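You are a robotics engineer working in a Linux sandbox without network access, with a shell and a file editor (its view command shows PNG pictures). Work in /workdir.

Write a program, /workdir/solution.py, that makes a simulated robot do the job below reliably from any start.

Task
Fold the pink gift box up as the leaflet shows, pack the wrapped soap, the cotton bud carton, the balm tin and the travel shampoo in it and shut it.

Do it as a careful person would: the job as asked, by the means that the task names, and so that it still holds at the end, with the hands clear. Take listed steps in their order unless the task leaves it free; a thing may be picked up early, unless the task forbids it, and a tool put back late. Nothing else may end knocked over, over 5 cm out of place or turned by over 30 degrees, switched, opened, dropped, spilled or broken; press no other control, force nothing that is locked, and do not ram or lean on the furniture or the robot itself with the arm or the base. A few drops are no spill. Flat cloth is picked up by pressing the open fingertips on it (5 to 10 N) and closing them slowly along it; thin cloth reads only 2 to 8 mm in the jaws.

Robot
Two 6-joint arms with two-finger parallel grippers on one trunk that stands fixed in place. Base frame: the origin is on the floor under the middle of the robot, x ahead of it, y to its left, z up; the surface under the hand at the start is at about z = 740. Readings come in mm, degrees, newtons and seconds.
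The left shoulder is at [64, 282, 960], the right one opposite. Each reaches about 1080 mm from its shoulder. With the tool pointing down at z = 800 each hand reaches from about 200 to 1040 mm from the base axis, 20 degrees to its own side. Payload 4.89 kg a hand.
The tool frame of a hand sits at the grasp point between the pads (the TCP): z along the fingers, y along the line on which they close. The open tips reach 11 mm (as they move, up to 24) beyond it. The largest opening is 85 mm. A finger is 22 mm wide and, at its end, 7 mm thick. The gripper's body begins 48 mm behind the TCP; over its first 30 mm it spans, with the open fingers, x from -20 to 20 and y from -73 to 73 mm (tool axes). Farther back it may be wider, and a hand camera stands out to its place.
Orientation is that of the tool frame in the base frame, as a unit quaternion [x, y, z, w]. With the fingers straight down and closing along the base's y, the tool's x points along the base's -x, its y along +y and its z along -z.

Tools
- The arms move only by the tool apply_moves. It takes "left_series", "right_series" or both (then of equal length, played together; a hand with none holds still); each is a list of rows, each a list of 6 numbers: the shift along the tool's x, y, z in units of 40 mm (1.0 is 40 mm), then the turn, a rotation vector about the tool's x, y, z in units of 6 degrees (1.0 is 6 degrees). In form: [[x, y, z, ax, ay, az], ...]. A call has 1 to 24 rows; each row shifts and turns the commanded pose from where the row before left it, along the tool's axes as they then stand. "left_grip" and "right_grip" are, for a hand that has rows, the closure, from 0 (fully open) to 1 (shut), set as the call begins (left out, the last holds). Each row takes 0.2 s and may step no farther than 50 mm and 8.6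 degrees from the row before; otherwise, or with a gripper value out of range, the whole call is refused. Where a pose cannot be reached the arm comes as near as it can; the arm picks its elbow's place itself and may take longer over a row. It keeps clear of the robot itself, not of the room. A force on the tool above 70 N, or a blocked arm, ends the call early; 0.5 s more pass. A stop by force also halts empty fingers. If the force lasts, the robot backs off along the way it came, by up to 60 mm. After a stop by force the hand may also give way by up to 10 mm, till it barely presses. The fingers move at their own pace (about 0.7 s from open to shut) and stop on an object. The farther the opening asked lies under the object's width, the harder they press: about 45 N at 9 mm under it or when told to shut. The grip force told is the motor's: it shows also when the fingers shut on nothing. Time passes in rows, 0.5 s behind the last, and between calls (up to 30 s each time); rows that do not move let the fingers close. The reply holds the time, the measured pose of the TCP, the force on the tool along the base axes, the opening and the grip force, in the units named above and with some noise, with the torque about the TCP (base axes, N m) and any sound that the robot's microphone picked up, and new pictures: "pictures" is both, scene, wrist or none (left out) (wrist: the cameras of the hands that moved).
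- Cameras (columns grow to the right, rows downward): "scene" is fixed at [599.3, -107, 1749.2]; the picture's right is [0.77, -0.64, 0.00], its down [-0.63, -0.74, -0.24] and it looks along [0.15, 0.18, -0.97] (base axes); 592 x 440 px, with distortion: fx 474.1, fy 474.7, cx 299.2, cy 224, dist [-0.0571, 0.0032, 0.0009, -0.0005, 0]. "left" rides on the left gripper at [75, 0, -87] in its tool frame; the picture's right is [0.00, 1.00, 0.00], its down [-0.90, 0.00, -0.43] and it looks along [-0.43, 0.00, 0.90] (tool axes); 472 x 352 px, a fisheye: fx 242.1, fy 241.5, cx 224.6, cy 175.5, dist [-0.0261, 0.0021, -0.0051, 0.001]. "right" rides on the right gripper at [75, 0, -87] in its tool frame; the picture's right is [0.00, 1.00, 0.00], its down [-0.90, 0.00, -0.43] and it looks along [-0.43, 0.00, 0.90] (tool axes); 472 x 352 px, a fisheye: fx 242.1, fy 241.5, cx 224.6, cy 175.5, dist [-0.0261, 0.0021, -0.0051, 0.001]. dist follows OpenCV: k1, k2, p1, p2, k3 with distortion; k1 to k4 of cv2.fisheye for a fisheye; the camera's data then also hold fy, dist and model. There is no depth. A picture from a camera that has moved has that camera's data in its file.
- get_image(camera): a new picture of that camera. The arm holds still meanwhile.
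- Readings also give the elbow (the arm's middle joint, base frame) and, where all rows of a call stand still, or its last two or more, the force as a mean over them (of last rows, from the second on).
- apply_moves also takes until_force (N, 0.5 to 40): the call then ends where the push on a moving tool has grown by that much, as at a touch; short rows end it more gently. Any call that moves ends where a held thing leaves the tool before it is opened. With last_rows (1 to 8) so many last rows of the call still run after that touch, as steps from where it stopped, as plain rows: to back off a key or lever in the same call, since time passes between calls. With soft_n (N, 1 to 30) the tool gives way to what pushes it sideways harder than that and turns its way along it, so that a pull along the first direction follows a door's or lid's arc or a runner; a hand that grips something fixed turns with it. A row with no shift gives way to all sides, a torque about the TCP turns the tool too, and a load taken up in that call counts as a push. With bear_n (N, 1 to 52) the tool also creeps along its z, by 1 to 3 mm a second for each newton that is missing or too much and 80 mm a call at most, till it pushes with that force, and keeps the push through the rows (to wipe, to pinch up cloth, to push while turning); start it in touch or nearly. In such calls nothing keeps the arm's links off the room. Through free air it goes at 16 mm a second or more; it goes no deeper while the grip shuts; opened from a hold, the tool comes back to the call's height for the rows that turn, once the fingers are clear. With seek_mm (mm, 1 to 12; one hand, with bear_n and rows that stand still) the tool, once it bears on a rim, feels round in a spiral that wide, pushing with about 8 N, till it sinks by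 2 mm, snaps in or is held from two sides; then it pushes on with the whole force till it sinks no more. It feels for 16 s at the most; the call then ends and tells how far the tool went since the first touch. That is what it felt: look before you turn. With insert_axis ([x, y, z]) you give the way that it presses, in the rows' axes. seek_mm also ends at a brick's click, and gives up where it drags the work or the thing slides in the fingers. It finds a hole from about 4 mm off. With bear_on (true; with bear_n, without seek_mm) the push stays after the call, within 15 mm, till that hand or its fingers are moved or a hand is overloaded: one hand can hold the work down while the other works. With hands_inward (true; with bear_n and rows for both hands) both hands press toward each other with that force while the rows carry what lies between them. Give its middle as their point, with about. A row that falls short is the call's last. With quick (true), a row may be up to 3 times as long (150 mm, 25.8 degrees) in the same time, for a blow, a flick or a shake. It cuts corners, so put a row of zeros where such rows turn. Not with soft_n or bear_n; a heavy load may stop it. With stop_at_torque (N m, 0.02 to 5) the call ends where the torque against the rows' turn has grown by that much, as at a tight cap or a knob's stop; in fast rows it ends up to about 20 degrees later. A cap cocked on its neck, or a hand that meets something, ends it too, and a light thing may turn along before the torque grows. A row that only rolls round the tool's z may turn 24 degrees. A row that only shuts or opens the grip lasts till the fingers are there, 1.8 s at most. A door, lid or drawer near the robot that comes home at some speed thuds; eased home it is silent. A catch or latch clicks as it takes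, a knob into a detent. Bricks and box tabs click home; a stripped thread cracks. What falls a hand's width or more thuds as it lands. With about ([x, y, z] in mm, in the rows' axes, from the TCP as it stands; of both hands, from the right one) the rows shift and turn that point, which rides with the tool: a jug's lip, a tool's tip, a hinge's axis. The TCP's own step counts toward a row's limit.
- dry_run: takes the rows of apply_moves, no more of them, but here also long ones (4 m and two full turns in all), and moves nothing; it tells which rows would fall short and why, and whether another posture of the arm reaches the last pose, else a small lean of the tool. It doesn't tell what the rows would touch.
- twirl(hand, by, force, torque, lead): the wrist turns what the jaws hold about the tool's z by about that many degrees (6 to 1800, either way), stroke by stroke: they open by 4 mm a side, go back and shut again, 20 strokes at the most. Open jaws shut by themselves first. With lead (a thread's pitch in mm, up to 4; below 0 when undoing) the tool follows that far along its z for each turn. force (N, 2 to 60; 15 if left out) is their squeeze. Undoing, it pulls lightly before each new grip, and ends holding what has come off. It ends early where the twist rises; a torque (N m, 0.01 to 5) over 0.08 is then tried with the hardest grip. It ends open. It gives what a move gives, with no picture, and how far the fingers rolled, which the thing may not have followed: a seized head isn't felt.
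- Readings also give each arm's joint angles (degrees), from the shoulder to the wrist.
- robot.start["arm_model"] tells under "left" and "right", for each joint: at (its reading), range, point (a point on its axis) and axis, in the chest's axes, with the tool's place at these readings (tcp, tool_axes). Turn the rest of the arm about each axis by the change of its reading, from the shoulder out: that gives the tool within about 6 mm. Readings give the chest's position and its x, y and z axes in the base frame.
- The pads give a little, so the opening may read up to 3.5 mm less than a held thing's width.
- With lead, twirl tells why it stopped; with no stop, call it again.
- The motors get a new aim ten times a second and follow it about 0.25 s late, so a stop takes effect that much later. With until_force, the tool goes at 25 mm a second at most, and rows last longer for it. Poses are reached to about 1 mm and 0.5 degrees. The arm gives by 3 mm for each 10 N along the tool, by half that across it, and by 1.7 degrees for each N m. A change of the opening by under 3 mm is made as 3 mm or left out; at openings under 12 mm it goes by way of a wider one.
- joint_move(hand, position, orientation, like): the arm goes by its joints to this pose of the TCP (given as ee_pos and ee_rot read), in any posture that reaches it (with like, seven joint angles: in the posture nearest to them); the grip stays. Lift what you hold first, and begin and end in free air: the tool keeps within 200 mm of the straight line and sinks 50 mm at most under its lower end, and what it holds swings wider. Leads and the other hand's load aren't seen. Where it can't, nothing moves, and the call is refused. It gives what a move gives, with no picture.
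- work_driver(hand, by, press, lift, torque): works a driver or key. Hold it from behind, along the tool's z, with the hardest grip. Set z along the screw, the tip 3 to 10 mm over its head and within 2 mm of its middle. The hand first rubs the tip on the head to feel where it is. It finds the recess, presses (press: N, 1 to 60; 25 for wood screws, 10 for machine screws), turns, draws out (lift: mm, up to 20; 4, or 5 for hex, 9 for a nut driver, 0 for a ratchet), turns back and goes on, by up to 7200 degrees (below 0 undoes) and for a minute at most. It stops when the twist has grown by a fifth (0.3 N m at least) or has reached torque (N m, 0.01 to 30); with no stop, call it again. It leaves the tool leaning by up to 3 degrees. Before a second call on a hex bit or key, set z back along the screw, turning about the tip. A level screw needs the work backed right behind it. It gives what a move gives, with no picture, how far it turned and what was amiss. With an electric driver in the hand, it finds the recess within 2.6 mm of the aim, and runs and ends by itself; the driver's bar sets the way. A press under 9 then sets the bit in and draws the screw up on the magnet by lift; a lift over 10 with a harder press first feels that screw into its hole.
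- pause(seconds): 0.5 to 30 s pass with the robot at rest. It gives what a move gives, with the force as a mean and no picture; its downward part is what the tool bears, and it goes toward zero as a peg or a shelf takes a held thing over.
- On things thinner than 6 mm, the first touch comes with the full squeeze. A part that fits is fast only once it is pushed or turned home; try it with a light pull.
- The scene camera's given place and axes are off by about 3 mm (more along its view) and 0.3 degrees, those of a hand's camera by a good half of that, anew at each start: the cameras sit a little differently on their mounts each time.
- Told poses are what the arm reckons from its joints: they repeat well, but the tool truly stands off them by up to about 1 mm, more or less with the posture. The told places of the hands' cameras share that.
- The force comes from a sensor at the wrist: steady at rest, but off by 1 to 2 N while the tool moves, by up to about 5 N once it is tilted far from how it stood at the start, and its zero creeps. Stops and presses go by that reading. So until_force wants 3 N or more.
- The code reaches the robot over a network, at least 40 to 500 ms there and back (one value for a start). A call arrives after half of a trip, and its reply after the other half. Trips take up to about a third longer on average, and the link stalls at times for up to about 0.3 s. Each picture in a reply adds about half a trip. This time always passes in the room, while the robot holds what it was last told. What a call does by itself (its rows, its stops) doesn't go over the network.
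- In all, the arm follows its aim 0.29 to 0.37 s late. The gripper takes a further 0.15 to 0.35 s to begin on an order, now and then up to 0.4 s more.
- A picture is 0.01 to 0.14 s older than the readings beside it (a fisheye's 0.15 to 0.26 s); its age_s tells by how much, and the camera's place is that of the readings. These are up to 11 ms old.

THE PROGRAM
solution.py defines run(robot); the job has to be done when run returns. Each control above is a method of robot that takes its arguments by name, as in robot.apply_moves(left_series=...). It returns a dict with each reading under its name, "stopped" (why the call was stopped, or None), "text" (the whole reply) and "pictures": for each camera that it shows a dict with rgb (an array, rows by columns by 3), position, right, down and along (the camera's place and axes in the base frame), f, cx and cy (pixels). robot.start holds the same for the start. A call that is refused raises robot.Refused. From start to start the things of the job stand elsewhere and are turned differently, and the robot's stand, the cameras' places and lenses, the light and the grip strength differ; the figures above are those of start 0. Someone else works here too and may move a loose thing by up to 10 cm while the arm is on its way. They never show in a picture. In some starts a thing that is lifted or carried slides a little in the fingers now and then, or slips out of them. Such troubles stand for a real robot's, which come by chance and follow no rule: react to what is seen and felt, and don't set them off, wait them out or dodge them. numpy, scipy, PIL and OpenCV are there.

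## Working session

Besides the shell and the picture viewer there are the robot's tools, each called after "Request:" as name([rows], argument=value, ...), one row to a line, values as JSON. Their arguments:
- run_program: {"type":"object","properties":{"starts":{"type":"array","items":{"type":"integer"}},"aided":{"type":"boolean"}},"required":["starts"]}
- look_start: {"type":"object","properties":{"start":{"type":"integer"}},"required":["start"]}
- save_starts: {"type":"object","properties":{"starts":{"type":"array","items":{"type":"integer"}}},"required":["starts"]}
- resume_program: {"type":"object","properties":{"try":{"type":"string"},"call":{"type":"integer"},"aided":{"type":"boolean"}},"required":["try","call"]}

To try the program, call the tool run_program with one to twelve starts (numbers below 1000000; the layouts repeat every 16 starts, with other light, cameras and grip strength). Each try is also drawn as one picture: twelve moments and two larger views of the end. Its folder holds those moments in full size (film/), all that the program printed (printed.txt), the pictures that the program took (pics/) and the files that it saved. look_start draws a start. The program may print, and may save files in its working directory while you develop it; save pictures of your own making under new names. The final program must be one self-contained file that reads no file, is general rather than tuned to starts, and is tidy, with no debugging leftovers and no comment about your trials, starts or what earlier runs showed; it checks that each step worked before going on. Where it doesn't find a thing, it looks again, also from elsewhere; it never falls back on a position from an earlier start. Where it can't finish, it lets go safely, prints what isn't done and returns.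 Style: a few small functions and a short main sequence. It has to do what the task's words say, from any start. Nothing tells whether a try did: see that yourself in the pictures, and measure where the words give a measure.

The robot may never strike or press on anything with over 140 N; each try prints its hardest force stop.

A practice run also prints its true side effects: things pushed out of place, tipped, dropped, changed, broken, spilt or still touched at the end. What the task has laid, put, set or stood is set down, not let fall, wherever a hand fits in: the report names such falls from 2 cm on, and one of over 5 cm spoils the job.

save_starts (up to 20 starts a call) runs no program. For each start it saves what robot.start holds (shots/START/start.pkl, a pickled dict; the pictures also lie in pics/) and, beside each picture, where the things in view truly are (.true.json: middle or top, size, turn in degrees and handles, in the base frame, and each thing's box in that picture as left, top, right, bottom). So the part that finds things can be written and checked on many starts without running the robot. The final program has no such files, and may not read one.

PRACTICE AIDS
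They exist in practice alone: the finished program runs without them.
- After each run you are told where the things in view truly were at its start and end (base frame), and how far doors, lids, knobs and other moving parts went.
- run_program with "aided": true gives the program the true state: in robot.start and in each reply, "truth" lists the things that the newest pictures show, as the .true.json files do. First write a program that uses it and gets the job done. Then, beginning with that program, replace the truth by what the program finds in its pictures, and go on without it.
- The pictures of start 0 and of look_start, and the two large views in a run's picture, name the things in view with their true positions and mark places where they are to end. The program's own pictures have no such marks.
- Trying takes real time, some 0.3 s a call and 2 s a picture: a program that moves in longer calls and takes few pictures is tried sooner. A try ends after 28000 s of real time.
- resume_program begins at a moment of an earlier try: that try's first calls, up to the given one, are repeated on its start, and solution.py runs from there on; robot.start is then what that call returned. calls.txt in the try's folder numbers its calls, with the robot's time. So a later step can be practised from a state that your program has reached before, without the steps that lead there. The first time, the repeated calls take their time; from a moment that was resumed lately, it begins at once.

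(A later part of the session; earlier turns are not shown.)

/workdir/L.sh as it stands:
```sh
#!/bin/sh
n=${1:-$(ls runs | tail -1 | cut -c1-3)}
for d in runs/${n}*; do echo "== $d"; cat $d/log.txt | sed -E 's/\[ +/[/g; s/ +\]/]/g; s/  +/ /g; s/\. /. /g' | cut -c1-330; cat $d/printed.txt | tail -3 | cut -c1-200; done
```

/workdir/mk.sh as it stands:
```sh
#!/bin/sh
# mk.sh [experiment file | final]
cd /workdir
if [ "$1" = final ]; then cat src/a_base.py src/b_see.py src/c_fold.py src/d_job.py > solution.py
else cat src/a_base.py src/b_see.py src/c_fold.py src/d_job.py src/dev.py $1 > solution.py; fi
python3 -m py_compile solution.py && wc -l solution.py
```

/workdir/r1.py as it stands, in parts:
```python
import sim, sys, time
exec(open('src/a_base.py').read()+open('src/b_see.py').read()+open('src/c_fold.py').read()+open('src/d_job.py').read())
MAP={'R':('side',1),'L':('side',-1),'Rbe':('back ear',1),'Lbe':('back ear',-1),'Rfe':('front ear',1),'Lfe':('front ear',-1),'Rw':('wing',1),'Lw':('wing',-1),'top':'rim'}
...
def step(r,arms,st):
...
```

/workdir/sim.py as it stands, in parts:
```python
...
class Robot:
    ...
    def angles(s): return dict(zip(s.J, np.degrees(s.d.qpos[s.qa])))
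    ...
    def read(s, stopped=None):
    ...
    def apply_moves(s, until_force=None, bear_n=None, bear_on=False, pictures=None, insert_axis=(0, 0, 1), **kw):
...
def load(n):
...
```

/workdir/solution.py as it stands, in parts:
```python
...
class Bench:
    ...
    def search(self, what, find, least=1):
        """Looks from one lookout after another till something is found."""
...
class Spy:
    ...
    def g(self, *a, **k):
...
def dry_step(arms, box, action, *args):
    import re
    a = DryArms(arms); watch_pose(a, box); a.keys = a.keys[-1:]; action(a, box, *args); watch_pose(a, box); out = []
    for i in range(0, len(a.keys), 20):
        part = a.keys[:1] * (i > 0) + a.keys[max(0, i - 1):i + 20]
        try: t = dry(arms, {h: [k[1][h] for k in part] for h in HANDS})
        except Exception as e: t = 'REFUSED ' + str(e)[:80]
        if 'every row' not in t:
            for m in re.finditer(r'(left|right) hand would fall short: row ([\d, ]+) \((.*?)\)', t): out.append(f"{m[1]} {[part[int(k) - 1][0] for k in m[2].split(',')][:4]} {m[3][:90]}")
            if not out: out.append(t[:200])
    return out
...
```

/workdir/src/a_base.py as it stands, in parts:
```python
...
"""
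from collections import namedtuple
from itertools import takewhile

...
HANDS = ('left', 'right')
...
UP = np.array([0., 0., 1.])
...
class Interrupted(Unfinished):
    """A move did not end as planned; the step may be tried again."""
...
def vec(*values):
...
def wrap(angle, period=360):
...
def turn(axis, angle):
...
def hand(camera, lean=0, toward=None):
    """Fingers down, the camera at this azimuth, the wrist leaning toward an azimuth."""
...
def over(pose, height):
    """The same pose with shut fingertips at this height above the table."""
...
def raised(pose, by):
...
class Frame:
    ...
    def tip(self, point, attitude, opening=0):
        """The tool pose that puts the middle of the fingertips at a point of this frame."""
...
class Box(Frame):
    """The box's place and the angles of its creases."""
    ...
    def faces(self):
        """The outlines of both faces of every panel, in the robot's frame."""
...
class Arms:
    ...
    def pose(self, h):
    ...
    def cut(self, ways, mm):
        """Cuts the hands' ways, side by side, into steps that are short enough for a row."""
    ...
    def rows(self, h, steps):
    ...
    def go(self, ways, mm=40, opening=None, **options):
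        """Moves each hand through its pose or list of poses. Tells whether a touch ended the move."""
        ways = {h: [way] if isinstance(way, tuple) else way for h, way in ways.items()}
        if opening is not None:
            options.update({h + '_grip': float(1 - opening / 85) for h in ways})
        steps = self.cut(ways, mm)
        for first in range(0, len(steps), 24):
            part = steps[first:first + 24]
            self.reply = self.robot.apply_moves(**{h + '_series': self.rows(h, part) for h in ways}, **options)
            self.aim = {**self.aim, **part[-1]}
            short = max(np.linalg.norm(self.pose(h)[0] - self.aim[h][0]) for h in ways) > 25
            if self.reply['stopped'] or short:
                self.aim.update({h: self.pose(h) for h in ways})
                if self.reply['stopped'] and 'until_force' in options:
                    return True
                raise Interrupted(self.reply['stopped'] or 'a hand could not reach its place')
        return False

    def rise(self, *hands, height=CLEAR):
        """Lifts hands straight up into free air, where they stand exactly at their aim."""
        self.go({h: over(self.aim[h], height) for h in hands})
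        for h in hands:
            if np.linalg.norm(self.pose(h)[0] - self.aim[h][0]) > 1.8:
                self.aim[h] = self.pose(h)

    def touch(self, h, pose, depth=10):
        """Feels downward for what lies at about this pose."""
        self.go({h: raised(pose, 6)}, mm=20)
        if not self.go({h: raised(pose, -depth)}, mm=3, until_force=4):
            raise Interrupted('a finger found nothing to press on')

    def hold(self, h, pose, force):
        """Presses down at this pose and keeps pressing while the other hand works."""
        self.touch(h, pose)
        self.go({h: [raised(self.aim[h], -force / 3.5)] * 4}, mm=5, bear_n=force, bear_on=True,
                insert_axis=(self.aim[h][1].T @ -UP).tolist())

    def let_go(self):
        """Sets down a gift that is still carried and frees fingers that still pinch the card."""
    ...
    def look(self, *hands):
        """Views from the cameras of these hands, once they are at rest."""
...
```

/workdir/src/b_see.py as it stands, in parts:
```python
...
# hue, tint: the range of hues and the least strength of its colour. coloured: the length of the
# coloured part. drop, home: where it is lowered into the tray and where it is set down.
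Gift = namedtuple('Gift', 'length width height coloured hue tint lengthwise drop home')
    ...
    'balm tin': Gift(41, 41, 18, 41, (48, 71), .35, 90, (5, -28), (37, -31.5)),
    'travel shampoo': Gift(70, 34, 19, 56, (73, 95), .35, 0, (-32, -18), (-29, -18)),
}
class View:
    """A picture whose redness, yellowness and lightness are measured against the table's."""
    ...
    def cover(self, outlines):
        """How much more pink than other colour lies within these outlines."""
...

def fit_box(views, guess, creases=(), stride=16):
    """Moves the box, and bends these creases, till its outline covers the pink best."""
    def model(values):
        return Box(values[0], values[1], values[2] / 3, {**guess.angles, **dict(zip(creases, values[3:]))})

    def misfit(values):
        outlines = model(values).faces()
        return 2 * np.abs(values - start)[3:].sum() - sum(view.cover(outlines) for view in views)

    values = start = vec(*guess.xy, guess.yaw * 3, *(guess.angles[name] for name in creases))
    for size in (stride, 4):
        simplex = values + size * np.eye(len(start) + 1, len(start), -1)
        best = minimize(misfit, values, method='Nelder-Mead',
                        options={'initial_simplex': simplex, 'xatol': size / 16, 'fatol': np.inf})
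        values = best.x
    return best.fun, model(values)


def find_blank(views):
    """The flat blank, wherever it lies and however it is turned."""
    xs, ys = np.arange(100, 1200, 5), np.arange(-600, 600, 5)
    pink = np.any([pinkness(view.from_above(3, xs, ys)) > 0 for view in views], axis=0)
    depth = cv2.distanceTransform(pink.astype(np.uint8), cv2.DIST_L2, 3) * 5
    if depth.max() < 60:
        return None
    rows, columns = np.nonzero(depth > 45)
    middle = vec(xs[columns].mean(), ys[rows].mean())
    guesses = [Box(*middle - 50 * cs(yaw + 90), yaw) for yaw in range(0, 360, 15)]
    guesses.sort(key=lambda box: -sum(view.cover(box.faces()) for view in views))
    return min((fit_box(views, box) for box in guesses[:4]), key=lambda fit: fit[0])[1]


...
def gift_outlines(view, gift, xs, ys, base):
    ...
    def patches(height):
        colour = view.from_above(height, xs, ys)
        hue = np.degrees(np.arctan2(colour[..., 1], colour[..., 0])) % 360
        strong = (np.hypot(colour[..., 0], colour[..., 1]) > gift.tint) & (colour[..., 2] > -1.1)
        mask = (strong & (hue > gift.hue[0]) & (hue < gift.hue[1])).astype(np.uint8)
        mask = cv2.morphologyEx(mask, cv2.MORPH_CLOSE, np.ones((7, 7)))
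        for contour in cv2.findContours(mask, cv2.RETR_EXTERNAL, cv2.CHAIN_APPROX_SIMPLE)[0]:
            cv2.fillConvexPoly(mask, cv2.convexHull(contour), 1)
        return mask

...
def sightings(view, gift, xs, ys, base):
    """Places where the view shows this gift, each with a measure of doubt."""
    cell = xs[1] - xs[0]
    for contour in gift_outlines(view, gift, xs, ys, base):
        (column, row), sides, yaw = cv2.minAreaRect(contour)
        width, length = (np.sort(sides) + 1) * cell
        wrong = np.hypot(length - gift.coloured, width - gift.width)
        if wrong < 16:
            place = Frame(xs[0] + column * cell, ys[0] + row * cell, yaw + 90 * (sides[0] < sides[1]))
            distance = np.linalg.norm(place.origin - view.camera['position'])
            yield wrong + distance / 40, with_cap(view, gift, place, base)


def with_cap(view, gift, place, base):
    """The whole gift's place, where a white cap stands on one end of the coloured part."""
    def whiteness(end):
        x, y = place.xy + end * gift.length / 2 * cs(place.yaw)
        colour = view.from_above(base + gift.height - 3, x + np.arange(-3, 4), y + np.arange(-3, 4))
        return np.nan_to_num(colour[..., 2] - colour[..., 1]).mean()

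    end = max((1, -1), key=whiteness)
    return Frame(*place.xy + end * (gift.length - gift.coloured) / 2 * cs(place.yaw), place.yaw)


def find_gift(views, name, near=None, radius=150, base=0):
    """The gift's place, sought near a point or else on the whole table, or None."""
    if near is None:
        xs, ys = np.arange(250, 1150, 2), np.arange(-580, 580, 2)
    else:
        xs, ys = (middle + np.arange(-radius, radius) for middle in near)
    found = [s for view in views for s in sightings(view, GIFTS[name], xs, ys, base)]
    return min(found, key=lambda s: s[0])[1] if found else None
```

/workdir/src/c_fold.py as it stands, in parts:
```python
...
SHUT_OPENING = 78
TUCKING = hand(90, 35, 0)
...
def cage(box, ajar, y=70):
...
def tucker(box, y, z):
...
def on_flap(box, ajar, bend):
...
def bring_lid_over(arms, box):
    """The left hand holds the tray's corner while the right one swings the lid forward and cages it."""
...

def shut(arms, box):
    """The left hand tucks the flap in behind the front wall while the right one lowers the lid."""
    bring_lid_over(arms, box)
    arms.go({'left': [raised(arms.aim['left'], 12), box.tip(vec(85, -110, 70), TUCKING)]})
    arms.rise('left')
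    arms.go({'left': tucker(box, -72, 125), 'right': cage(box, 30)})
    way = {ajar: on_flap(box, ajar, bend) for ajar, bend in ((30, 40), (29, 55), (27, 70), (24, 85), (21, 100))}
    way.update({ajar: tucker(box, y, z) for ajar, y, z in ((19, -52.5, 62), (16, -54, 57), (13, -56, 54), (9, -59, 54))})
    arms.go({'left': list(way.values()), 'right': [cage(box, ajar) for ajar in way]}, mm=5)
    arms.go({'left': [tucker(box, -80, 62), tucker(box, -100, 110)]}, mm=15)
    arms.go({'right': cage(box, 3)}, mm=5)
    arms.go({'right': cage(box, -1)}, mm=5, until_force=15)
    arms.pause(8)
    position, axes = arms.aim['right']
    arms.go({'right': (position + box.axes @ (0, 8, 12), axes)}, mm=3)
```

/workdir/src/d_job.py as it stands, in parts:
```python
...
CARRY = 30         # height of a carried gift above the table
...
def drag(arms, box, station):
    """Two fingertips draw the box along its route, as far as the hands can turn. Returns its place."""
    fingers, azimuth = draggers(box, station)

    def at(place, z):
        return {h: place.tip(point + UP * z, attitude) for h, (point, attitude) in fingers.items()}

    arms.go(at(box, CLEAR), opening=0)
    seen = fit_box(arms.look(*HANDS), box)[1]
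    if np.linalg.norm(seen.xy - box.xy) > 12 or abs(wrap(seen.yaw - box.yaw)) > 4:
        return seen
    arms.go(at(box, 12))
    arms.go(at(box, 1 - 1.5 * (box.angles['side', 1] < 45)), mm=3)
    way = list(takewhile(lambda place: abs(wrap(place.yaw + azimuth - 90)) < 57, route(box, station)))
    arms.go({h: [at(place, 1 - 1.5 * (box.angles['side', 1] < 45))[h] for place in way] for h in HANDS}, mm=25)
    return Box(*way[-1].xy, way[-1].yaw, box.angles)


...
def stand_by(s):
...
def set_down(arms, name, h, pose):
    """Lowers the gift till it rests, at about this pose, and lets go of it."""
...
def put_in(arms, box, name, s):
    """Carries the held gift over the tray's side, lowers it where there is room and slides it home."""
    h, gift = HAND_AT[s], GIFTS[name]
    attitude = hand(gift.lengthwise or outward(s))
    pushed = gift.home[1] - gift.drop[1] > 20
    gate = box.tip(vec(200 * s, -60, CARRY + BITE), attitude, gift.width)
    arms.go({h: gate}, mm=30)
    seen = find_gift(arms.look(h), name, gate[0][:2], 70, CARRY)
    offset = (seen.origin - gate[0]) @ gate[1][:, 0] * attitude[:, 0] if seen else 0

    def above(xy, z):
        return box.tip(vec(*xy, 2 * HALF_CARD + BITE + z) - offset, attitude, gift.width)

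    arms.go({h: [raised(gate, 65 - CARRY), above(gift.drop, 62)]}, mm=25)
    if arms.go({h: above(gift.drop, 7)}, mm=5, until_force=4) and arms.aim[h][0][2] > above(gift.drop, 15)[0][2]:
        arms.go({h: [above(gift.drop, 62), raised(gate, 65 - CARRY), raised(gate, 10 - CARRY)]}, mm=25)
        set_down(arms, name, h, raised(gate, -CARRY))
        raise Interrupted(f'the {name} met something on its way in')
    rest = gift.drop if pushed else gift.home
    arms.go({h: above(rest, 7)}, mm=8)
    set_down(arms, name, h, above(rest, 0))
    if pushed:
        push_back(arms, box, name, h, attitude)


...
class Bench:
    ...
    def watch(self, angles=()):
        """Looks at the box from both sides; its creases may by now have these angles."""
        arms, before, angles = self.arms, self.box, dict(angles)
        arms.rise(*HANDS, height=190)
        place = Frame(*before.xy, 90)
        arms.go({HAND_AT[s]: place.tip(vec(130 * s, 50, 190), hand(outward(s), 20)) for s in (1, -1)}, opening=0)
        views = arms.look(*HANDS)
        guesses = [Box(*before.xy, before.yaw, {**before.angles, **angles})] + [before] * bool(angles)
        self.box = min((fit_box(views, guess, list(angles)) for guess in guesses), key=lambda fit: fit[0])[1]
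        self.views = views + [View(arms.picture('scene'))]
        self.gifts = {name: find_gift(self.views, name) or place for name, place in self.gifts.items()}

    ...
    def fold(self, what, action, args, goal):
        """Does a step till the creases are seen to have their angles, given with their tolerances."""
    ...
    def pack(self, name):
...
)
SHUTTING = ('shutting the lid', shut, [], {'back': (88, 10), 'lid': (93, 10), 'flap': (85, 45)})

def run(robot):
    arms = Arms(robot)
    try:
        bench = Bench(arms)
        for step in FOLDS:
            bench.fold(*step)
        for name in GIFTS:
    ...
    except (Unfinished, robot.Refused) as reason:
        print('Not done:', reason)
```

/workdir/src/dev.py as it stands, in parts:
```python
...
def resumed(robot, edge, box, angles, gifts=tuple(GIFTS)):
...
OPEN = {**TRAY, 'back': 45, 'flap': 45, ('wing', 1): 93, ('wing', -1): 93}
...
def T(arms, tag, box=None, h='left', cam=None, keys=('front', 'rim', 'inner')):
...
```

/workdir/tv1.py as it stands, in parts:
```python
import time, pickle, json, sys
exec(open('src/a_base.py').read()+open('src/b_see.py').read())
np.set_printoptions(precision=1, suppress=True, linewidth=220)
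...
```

```bash
cd /workdir && python3 - <<'EOF'
p='src/b_see.py'; s=open(p).read()
old=s[s.index('def with_cap'):s.index('def find_gift')]
s=s.replace(old,'')
s=s.replace("""            distance = np.linalg.norm(place.origin - view.camera['position'])
            yield wrong + distance / 40, with_cap(view, gift, place, base)""","""            yield wrong + np.linalg.norm(place.origin - view.camera['position']) / 40, place""")
s=s.replace("""        strong = (np.hypot(colour[..., 0], colour[..., 1]) > gift.tint) & (colour[..., 2] > -1.1)
""","""        strong = np.hypot(colour[..., 0], colour[..., 1]) > gift.tint * np.exp(np.maximum(-.9 - colour[..., 2], 0))
""")
s=s.replace("""Gift(70, 34, 19, 56, (73, 95), .35, 0, (-32, -18), (-29, -18))""","""Gift(84, 34, 19, 56, (73, 95), .35, 0, (-32, -20), (-28, -19))""")
s=s.replace("""# coloured part. drop, home""","""# coloured part, which the shampoo's cap may lengthen at either end. drop, home""")
open(p,'w').write(s)

p='src/a_base.py'; s=open(p).read()
old=s[s.index('        steps = self.cut(ways, mm)'):s.index('    def rise')]
new='''        steps = self.cut(ways, mm)
        for first in range(0, len(steps), 24):
            part = steps[first:first + 24]
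            self.reply = self.robot.apply_moves(**{h + '_series': self.rows(h, part) for h in ways}, **options)
            self.aim = {**self.aim, **part[-1]}
            stop = self.reply['stopped']
            if not stop and all(np.linalg.norm(self.pose(h)[0] - self.aim[h][0]) < 25 for h in ways):
                continue
            self.aim.update({h: self.pose(h) for h in ways})
            lost = re.search(r'row (\\d+).*left the tool', stop or '')
            if lost and not self.carrying:
                rest = steps[first + int(lost[1]) - 1:]
                return self.go({h: [step[h] for step in rest] for h in ways}, mm, **options)
            if stop and not lost and 'until_force' in options:
                return True
            raise Interrupted(stop or 'a hand could not reach its place')
        return False

'''
s=s.replace(old,new).replace("from collections import namedtuple","import re\nfrom collections import namedtuple")
open(p,'w').write(s)
EOF
python3 tv1.py 0 3 5 8 13 15 | cut -c1-200
cat > tv3.py <<'EOF'
import pickle, glob, sys
exec(open('src/a_base.py').read()+open('src/b_see.py').read())
np.set_printoptions(precision=1, suppress=True, linewidth=200)
for f in sorted(glob.glob(f'runs/{sys.argv[1]}*/g[0-9]*.pkl')):
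    d=pickle.load(open(f,'rb')); name,near,radius,base=d['args']; t=d['truth'].get(name)
    p=find_gift([View(p) for p in d['pics']],name,near,radius,base)
    print(f[5:], name[:6], round(base), p and t and vec(*(p.xy-t['centre'][:2])@turn(UP,t['yaw'])[:2,:2], wrap(p.yaw-t['yaw']-90*(name[0]=='t'),180)*(name[0]!='b')))
EOF
python3 tv3.py 025; grep -n "cage(box, 3)" solution.py; sed -n 405,414p runs/025_start13/calls.txt | tr '\n' ';'
```

```text
 0 z740 edge 448.5 445.0 box [-0.9 -1.  -0.3] 0.6s soa[-2 -2 -1] car[-1 -2  1] tin[-1 -1  0] sha[-4  3  0] 0.4s
 3 z740 edge 442.5 447.0 box [ 0.4 -0.4  0.5] 0.5s soa[ 6 -3  0] car[ 8 -4  2] tin[ 6 -5  0] sha[ 11 -14  -2] 0.4s
 5 z740 edge 451.5 445.0 box [-0.2 -1.4 -0.1] 0.6s soa[-1 -1 -3] car[-2 -4 -4] tin[-2 -5  0] sha[3 1 2] 0.4s
 8 z740 edge 345.5 351.0 box [1.3 1.2 0.1] 0.5s soa[2 1 1] car[ 2  4 -2] tin[4 4 0] sha[-6 -1 -3] 0.3s
13 z740 edge 292.5 296.5 box [-2.9  0.7 -0. ] 0.6s soa[-1 -1  8] car[-3 -1 -1] tin[ 0 -5  0] sha[3 1 1] 0.4s
15 z740 edge 446.0 446.5 box [-0.2 -0.8  0.2] 0.6s soa[ 0 -1  5] car[ 1 -1  1] tin[ 0 -1  0] sha[-7  1  1] 0.3s
025_start13/g097.pkl wrappe 0 [-0.7 -0.3  0.4]
025_start13/g100.pkl wrappe 0 [-1.  -0.2  0.6]
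025_start13/g107.pkl wrappe 30 [-2.4 -1.5  0. ]
025_start13/g119.pkl wrappe 3 [1.2 0.6 0. ]
025_start13/g123.pkl cotton 0 [-0.9 -0.9 -0.7]
025_start13/g126.pkl cotton 0 [-0.8 -0.8 -0.4]
025_start13/g133.pkl cotton 30 [-0.4 -2.1  0. ]
025_start13/g147.pkl cotton 3 [ 4.2 -1.6  0.4]
025_start13/g151.pkl balm t 0 [ 1.6 -0.1  0. ]
025_start13/g154.pkl balm t 0 [ 2.2 -0.4  0. ]
025_start13/g161.pkl balm t 30 [ 0.5  0.2 -0. ]
025_start13/g173.pkl balm t 3 [-0.6 -0.7 -0. ]
025_start13/g177.pkl travel 0 [-1.3 -7.4 -0.7]
025_start13/g180.pkl travel 0 [-1.2 -7.4 -0.7]
025_start13/g187.pkl travel 30 [-0.5 -7.3  0. ]
025_start13/g199.pkl travel 3 [ 0.9 -2.4  0. ]
695:    arms.go({'right': cage(box, 3)}, mm=5)
405 861.3 s apply_moves;406 862.9 s apply_moves;407 864.4 s apply_moves;408 866.5 s apply_moves;409 870.5 s apply_moves;410 871.8 s pause;411 872.2 s get_image;412 872.7 s get_image;413 873.3 s get_image;414 876.6 s apply_moves;
```

```bash
cd /workdir && cat > x3.py <<'EOF'
K = ('back', 'lid', 'flap', ('wing', 1), ('wing', -1))
def experiment(robot):
    b = resumed(robot, 294, (508, 94, 90), OPEN, ['travel shampoo']); arms = b.arms
    b.pack('travel shampoo')
    _pause = arms.pause
    def pause(t):
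        if t > 5: T(arms, 'pressed', h='right', cam='left', keys=K)
        _pause(t)
    arms.pause = pause
    b.fold(*SHUTTING); box = b.box
    for y, force in ((-45, 10), (-45, 25)):
        lid = box.tip(vec(0, y, 52), hand(180))
        arms.go({'right': over(lid, 90), 'left': box.tip(vec(200, -50, 150), hand(0, 35))})
        arms.hold('right', lid, force); arms.pause(10)
        arms.rise('right', height=90); T(arms, 'free', h='right', cam='left', keys=K)
    _pause(30); T(arms, 'later', h='right', cam='left', keys=K)
EOF
./mk.sh x3.py
```

```text
1107 solution.py
```

Request:
resume_program(try="025_start13", call=410, aided=true)

```text
start 13: the program ran to its end; ended at 1000 s after 69 calls; force stops 0; side effects: gift box lid is still touched; picture: runs/026_start13/film.png
truly, at the start (base frame, mm): pink gift box middle [508.0, 58.0, 741.0], turned -136.0 degrees; wrapped soap middle [448.0, 377.0, 749.0], turned -8.0 degrees; pink gift box inside top [509.0, 57.0, 743.0], turned -136.0 degrees; cotton bud carton middle [654.0, 310.0, 749.0], turned -11.0 degrees; balm tin middle [693.0, -265.0, 749.0], turned -105.0 degrees; travel shampoo middle [641.0, -391.0, 749.0], turned 151.0 degrees; pink gift box right lid wing middle [566.0, -137.0, 741.0], turned to 0.0 degrees (shut 90.0, open 0.0); pink gift box right back ear middle [497.0, -79.0, 741.0], turned to 0.0 degrees (shut 90.0, open 0.0); pink gift box left front ear middle [517.0, 198.0, 741.0], turned to -0.0 degrees (shut 90.0, open 0.0); pink gift box lid middle [632.0, -70.0, 741.0], turned to 0.0 degrees (shut 90.0, open 0.0); pink gift box back wall middle [572.0, -8.0, 741.0], turned to -0.0 degrees (shut 90.0, open 0.0); pink gift box lid flap middle [689.0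, -129.0, 741.0], turned to 0.0 degrees (shut 90.0, open 0.0); pink gift box right side middle [433.0, -14.0, 741.0], turned to 0.0 degrees (shut 90.0, open 0.0); pink gift box left side middle [583.0, 131.0, 741.0], turned to 0.0 degrees (shut 90.0, open 0.0); pink gift box left lid wing middle [701.0, -7.0, 741.0], turned to 0.0 degrees (shut 90.0, open 0.0); pink gift box inner wall middle [408.0, 161.0, 741.0], turned to 0.0 degrees (shut 90.0, open 0.0)
truly, at the end (base frame, mm): pink gift box middle [509.0, 95.0, 741.0], turned 89.0 degrees; pink gift box inside top [508.0, 95.0, 743.0], turned 89.0 degrees; pink gift box wall top middle [575.0, 94.0, 786.0], turned to 94.8 degrees (shut 90.0, open 0.0); pink gift box inner wall middle [572.0, 94.0, 764.0], turned to 84.3 degrees (shut 90.0, open 0.0); pink gift box lid flap middle [567.0, 94.0, 762.0], turned to 84.0 degrees (shut 90.0, open 0.0); pink gift box front wall middle [579.0, 94.0, 764.0], turned to 89.4 degrees (shut 90.0, open 0.0); pink gift box lid middle [502.0, 95.0, 783.0], turned to 95.5 degrees (shut 90.0, open 0.0); pink gift box left front ear middle [574.0, 41.0, 764.0], turned to 89.6 degrees (shut 90.0, open 0.0); pink gift box right lid wing middle [506.0, 171.0, 766.0], turned to 93.9 degrees (shut 90.0, open 0.0); pink gift box left lid wing middle [503.0, 19.0, 766.0], turned to 94.0 degrees (shut 90.0, open 0.0); pink gift box right side middle [511.0, 177.0, 764.0], turned to 90.0 degrees (shut 90.0, open 0.0); pink gift box left side middle [508.0, 14.0, 764.0], turned to 90.2 degrees (shut 90.0, open 0.0); pink gift box back wall middle [439.0, 96.0, 764.0], turned to 87.4 degrees (shut 90.0, open 0.0); pink gift box left back ear middle [442.0, 40.0, 764.0], turned to 89.4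 degrees (shut 90.0, open 0.0); gift box leaflet middle [893.0, 8.0, 873.0], turned -103.0 degrees
truly, parts that move: pink gift box right lid wing turns from 90 (shut) to 0 (open) degrees: 0 at the start, 0 to 158.5 on the way, 93.9 at the end; pink gift box right back ear turns from 90 (shut) to 0 (open) degrees: 0 at the start, 0 to 93.8 on the way, 89.8 at the end; pink gift box left front ear turns from 90 (shut) to 0 (open) degrees: -0 at the start, -0 to 89.6 on the way, 89.6 at the end; pink gift box lid turns from 90 (shut) to 0 (open) degrees: 0 at the start, -2.5 to 95.5 on the way, 95.5 at the end; pink gift box back wall turns from 90 (shut) to 0 (open) degrees: -0 at the start, -0 to 90.7 on the way, 87.4 at the end; pink gift box lid flap turns from 90 (shut) to 0 (open) degrees: 0 at the start, -0.6 to 97.1 on the way, 84 at the end; pink gift box right side turns from 90 (shut) to 0 (open) degrees: 0 at the start, 0 to 90 on the way, 90 at the end; pink gift box left side turns from 90 (shut) to 0 (open) degrees: 0 at the start, 0 to 90.2 on the way, 90.2 at the end
```

```bash
cd /workdir && ./L.sh 026
```

```text
== runs/026_start13
[15] t=890 watch off[8.5 3.1 -0.5] err[0.5 -0.9 -0.5] w+=93/94 w-=93/94 be+=90/94 be-=90/96 s+=90/90 s-=90/90 back=45/45 flap=45/47 front=90/89 rim=90/95 inner=90/84
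[15] > fetch travel shampoo
 [19] see travel base0 [4.7 6.1 -0.4] (749.0, 1)
 [22] see travel base0 [5.1 6.5 -0.1] (749.0, 1)
 [29] see travel base30 [0.3 7.1 2.] (778.0, 1)
[41] t=932 watch off[8.5 3.1 -0.5] err[0.5 -0.9 -0.5] fe-=90/90
 [41] see travel base3 [2.5 9.1 1.] (752.0, 1)
 inside wrap[37 22 12 -90 0] cott[-30 32 12 -2 0] balm[38 -32 12 -14 0] trav[-36 -20 12 89 1]
[41] > shut
 [50] note: stopped in row 3 (right hand): the held thing left the tool; the commanded pose is now the measured one
[58] pressed w77.9 g1 tip[32.8 33.2 43.3] F[0.1 0.5 0.5] back=87 lid=92 flap=87 w+=94 w-=94 [509. 95. 741. 89. 0.]
[66] t=991 watch off[10.6 4.7 -0.4] err[0.6 -0.3 0.6] back=88/87 lid=93/92 flap=83/87 be+=90/90 be-=90/90
Traceback (most recent call last):
 File "solution.py", line 1051, in run
 try: experiment(robot)
 ~~~~~~~~~~^^^^^^^
 File "solution.py", line 1105, in experiment
 arms.hold('right', lid, force); arms.pause(10)
 ~~~~~~~~~^^^^^^^^^^^^^^^^^^^^^
 File "solution.py", line 237, in hold
 self.touch(h, pose)
 ~~~~~~~~~~^^^^^^^^^
 File "solution.py", line 233, in touch
 raise Interrupted('a finger found nothing to press on')
<run_path>.Interrupted: a finger found nothing to press on

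real 234s
```

```bash
cd /workdir
python3 - <<'EOF'
p='src/a_base.py'; s=open(p).read()
old=s[s.index('    def touch'):s.index('    def hold')]
new='''    def touch(self, h, pose, depth=10):
        """Feels downward for what lies at about this pose."""
        self.go({h: raised(pose, min(55, self.aim[h][0][2] - pose[0][2]))})
        if self.go({h: raised(pose, 6)}, mm=5, until_force=12):
            raise Interrupted('a finger met something on its way down')
        if not self.go({h: raised(pose, -depth)}, mm=3, until_force=4):
            raise Interrupted('a finger found nothing to press on')

'''
s=s.replace(old,new)
open(p,'w').write(s)

p='src/c_fold.py'; s=open(p).read()
old=s[s.index('def shut('):]
new='''def tuck_flap(arms, box):
    """The left hand tucks the flap in behind the front wall while the right one lowers the lid."""
    arms.go({'left': [raised(arms.aim['left'], 12), box.tip(vec(85, -110, 70), TUCKING)]})
    arms.rise('left')
    arms.go({'left': tucker(box, -72, 125), 'right': cage(box, 30)})
    way = {ajar: on_flap(box, ajar, bend) for ajar, bend in ((30, 40), (29, 55), (27, 70), (24, 85), (21, 100))}
    way.update({ajar: tucker(box, y, z) for ajar, y, z in ((19, -52.5, 62), (16, -54, 57), (13, -56, 54), (9, -59, 54))})
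    arms.go({'left': list(way.values()), 'right': [cage(box, ajar) for ajar in way]}, mm=5)
    arms.go({'left': [tucker(box, -80, 62), tucker(box, -100, 110)]}, mm=15)


def shut(arms, box):
    """Shuts the lid; one that only stands ajar is just pressed down."""
    if box.angles['back'] + box.angles['lid'] < 162:
        bring_lid_over(arms, box)
        tuck_flap(arms, box)
    else:
        arms.go({'left': stand_by(1), 'right': raised(cage(box, 18, 80), 60)}, opening=SHUT_OPENING)
        arms.go({'right': [cage(box, 18, 80), cage(box, 14)]}, mm=8)
    arms.go({'right': cage(box, 3)}, mm=5)
    arms.go({'right': cage(box, -1)}, mm=5, until_force=15)
    arms.pause(8)
    position, axes = arms.aim['right']
    arms.go({'right': (position + box.axes @ (0, 8, 12), axes)}, mm=3)


'''
s=s.replace(old,new)
open(p,'w').write(s)

p='src/b_see.py'; s=open(p).read()
s=s.replace('''def find_blank(views):''','''def refind_box(views, guess, creases=()):
    """Fits the box from the best of the places to which it may have been moved."""
    places = product(*(middle + np.arange(-105, 106, 35) for middle in guess.xy), guess.yaw + vec(-25, 0, 25))
    best = max((Box(*place, guess.angles) for place in places), key=lambda box: covered(views, box))
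    return fit_box(views, best, creases)


def find_blank(views):''')
s=s.replace('''def fit_box(''','''def covered(views, box):
    outlines = box.faces()
    return sum(view.cover(outlines) for view in views)


def fit_box(''')
s=s.replace('''        outlines = model(values).faces()
        return 2 * np.abs(values - start)[3:].sum() - sum(view.cover(outlines) for view in views)''','''        return 2 * np.abs(values - start)[3:].sum() - covered(views, model(values))''')
s=s.replace("key=lambda box: -sum(view.cover(box.faces()) for view in views))","key=lambda box: -covered(views, box))")
open(p,'w').write(s)
p='src/a_base.py'; s=open(p).read()
s=s.replace("from itertools import takewhile","from itertools import product, takewhile")
open(p,'w').write(s)

p='src/d_job.py'; s=open(p).read()
s=s.replace("seen = fit_box(arms.look(*HANDS), box)[1]","seen = refind_box(arms.look(*HANDS), box)[1]")
s=s.replace("min((fit_box(views, guess, list(angles))","min((refind_box(views, guess, list(angles))")
s=s.replace("{'back': (88, 10), 'lid': (93, 10), 'flap': (85, 45)}","{'back': (88, 6), 'lid': (94, 5), 'flap': (85, 45)}")
s=s.replace("""        print('Not done:', reason)
""","""        print('Not done:', reason)
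        with suppress(Unfinished, robot.Refused):
            arms.let_go()
            arms.rise(*HANDS, height=220)
""")
old=s[s.index("    if arms.go({h: above(gift.drop, 7)}"):s.index("    set_down(arms, name, h, above(rest, 0))")]
new='''    touched = arms.go({h: above(gift.drop, 7)}, mm=5, until_force=4)
    height = arms.aim[h][0][2] - above(gift.drop, 0)[0][2] + 4 * touched
    if height > 18:
        arms.go({h: [above(gift.drop, 62), raised(gate, 65 - CARRY), raised(gate, 10 - CARRY)]}, mm=25)
        set_down(arms, name, h, raised(gate, -CARRY))
        raise Interrupted(f'the {name} met something on its way in')
    rest = gift.drop if pushed else gift.home
    arms.go({h: [above(gift.drop, height), above(rest, height)]}, mm=8)
'''
s=s.replace(old,new)
open(p,'w').write(s)
p='src/a_base.py'; s=open(p).read()
s=s.replace("from itertools import","from contextlib import suppress\nfrom itertools import")
open(p,'w').write(s)
EOF
cat > tv4.py <<'EOF'
import pickle, glob, sys, time
exec(open('src/a_base.py').read()+open('src/b_see.py').read())
np.set_printoptions(precision=1, suppress=True, linewidth=200); rng=np.random.default_rng(0)
for f in sorted(glob.glob(f'runs/{sys.argv[1]}*/w[0-9]*.pkl'))[1::2]:
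    d=pickle.load(open(f,'rb')); t=d['truth'].get('pink gift box'); V=[View(p) for p in d['pics'][:2]]; x,y,yaw,ang=d['box']; out=[]
    for k in range(3):
        sh=rng.uniform(-1,1,3)*(75,75,25)*(k>0); t0=time.time(); b=refind_box(V,Box(x+sh[0],y+sh[1],yaw+sh[2],ang),d['keys'])[1]
        out.append(vec(*b.xy-t['centre'][:2],wrap(b.yaw-t['yaw'])))
    print(f[5:],*out,f'{time.time()-t0:.1f}s')
EOF
python3 tv4.py 02[15]; python3 r1.py 600 0 2>&1 | cut -c1-250
```

```text
021_start1/w035.pkl [-0.9  0.4 -0.2] [-0.9  0.4 -0.2] [-0.9  0.4 -0.2] 0.2s
021_start1/w061.pkl [-1.7  0.4 -0. ] [-1.9  0.6  0. ] [-1.6  0.7  0. ] 0.2s
021_start1/w101.pkl [-1.6  0.8 -0.1] [-1.6  0.7 -0. ] [-1.6  0.7 -0. ] 0.3s
021_start1/w139.pkl [-2.5  1.1 -0.1] [-2.4  0.8 -0.1] [-2.5  1.1 -0.1] 0.3s
021_start1/w183.pkl [-2.5  0.6  0.1] [-1.9  0.5  0.1] [-2.   0.6  0.1] 0.4s
021_start13/w027.pkl [-0.5 -0.3 -0.3] [-0.6 -0.3 -0.2] [-0.6 -0.  -0.3] 0.2s
021_start13/w053.pkl [-0.  -1.2  0.2] [ 0.2 -1.2  0.1] [ 0.1 -1.2  0.1] 0.2s
021_start13/w079.pkl [-0.5 -1.2  0. ] [-0.4 -1.2  0. ] [-0.3 -1.3 -0. ] 0.2s
021_start13/w105.pkl [-0.7 -0.9  0.1] [-0.8 -0.9  0.1] [-0.6 -0.9  0.1] 0.2s
021_start13/w145.pkl [-1.9 -1.3 -0.2] [-1.4 -1.7 -0.1] [-1.4 -1.8 -0.1] 0.3s
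021_start13/w183.pkl [-1.  -1.2 -0.4] [-1.  -1.2 -0.4] [-1.1 -1.1 -0.3] 0.3s
021_start13/w227.pkl [-1.4 -0.7 -0.7] [-1.4 -0.7 -0.7] [-1.4 -0.7 -0.7] 0.4s
021_start13/w258.pkl [-0.6 -1.   0.2] [-0.7 -1.   0.2] [-0.7 -1.3  0.2] 0.3s
021_start13/w288.pkl [-2.4 -0.9  0.1] [-2.2 -1.   0.2] [-2.7 -0.6  0.3] 0.3s
025_start13/w036.pkl [-0.5 -0.3  0.3] [-0.3 -0.6  0.3] [-0.6 -0.9 -0.1] 0.3s
025_start13/w076.pkl [-0.8 -0.3  0.3] [-0.2 -0.   0.2] [-0.9 -1.   0.1] 0.3s
025_start13/w119.pkl [ 1.1 -0.8 -0.2] [ 0.4 -1.  -0.2] [ 0.7 -0.9  0.1] 0.2s
025_start13/w173.pkl [ 0.7 -1.  -0.2] [ 0.8 -0.6 -0.1] [ 0.8 -0.6 -0. ] 0.2s
025_start13/w222.pkl [ 0.9 -1.   0.4] [ 1.  -1.4  0.1] [-4.5 -1.2  0.1] 0.3s
raising a side t=35 box [599.9  -2.4 741.5] yaw 90.0 tilt 0 R=97/158
      r_pad>base:21 l_pad>table:1 l_pad>R:15 {'x': 92, 'z': 76, 'q6': 70, 'gap': 63}
raising a side t=66 box [599.9  -0.  741.5] yaw 90.0 tilt 0 R=94/158 L=97/158
      l_pad>base:11 r_pad>table:4 r_pad>L:9 {'x': 93, 'z': 76, 'q6': 70, 'gap': 63}
turning the ears in t=99 box [600.9   4.5 741.6] yaw 88.7 tilt 0 R=94/158 L=88/158 Lbe=106/171 Lfe=96/155 lid=-0/3
      l_pad>base:25 r_pad>Lbe:17 r_back>Lbe:10 r_back>Lfe:2 r_pad>Lfe:2 {'x': 92, 'z': 76, 'q6': 70, 'gap': 33}
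turning the ears in t=132 box [600.8   1.8 741.6] yaw 89.6 tilt 0 R=91/158 L=88/158 Rbe=104/168 Lbe=105/171 Rfe=94/152 Lfe=96/155 lid=-0/3
      r_pad>base:43 l_pad>Rbe:7 l_back>Rbe:42 l_back>Rfe:2 l_pad>Rfe:1 l_pad>R:1 {'x': 93, 'z': 76, 'q6': 70, 'gap': 33}
raising the front wall t=171 box [598.2   1.2 741.6] yaw 89.9 tilt 0 R=91/158 L=88/158 Rbe=104/168 Lbe=105/171 Rfe=94/152 Lfe=96/155 front=55/90 top=1/10 inner=1/9 lid=-0/3
      r_pad>base:59 l_pad>table:3 l_pad>inner:14 {'x': 91, 'z': 73, 'q6': 70, 'gap': 47}
rolling the front wall over t=204 box [5.966e+02 5.000e-01 7.415e+02] yaw 90.0 tilt 0 R=91/158 L=91/158 Rbe=104/168 Lbe=105/171 Rfe=90/152 Lfe=90/155 front=89/91 top=96/100 inner=83/86 lid=-0/3
      r_pad>base:42 l_back>inner:3 l_pad>inner:22 l_pad>front:38 l_pad>top:13 {'x': 90, 'z': 73, 'q6': 70, 'gap': 26}
raising the back wall t=234 box [596.7   1.1 741.6] yaw 89.6 tilt 0 R=91/158 L=91/158 Rbe=104/168 Lbe=105/171 Rfe=90/152 Lfe=90/155 front=89/91 top=96/100 inner=83/86 back=51/91 lid=0/10
      l_pad>base:13 r_pad>flap:3 r_back>flap:3 r_back>lid:2 {'x': -96, 'z': 39, 'q6': 57, 'gap': 135}
folding the flap t=269 box [597.9   1.8 741.6] yaw 89.2 tilt 0 R=91/158 L=91/158 Rbe=104/168 Lbe=105/171 Rfe=90/152 Lfe=90/155 front=89/91 top=96/100 inner=83/86 back=1/91 lid=0/10 flap=59/96
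      r_pad>base:9 l_pad>lid:38 r_pad>flap:10 {'x': -101, 'z': 66, 'q6': 60, 'gap': 28}
folding a wing t=301 box [598.4   3.3 741.6] yaw 88.9 tilt 0 R=91/158 L=91/158 Rbe=104/168 Lbe=105/171 Rfe=90/152 Lfe=90/155 front=89/91 top=96/100 inner=83/86 back=1/91 lid=0/10 Lw=97/158 flap=59/96
      l_pad>lid:39 r_pad>table:2 r_pad>Lw:10 {'x': 37, 'z': 66, 'q6': 60, 'gap': 61}
folding a wing t=333 box [599.    0.9 741.6] yaw 88.9 tilt 0 R=91/158 L=91/158 Rbe=104/168 Lbe=105/171 Rfe=90/152 Lfe=90/155 front=89/91 top=96/100 inner=83/86 back=-0/91 lid=0/10 Rw=98/158 Lw=97/158 flap=59/96
      r_pad>lid:46 l_pad>table:1 l_pad>Rw:11 {'x': 34, 'z': 66, 'q6': 60, 'gap': 61}
raising the lid t=365 box [599.3   1.4 741.6] yaw 88.6 tilt 0 R=91/158 L=91/158 Rbe=104/168 Lbe=105/171 Rfe=90/152 Lfe=90/155 front=89/91 top=96/100 inner=83/86 back=51/91 lid=0/10 Rw=97/158 Lw=97/158 flap=58/96
      l_pad>base:13 r_pad>lid:3 r_pad>Lw:12 r_back>lid:2 {'x': -83, 'z': 40, 'q6': 57, 'gap': 137}
shutting the lid t=403 box [602.1   1.2 741.6] yaw 88.0 tilt 0 R=91/158 L=91/158 Rbe=93/168 Lbe=93/171 Rfe=90/152 Lfe=90/155 front=89/91 top=96/100 inner=84/86 back=88/91 lid=92/92 Rw=97/158 Lw=97/158 flap=87/106
      l_pad>top:24 r_pad>lid:6 l_pad>flap:5 r_pad>back:2 l_coupler>lid:1 {'x': -28, 'z': 108, 'q6': 55, 'gap': 14}
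```

```bash
cd /workdir && ./mk.sh
```

```text
1119 solution.py
```

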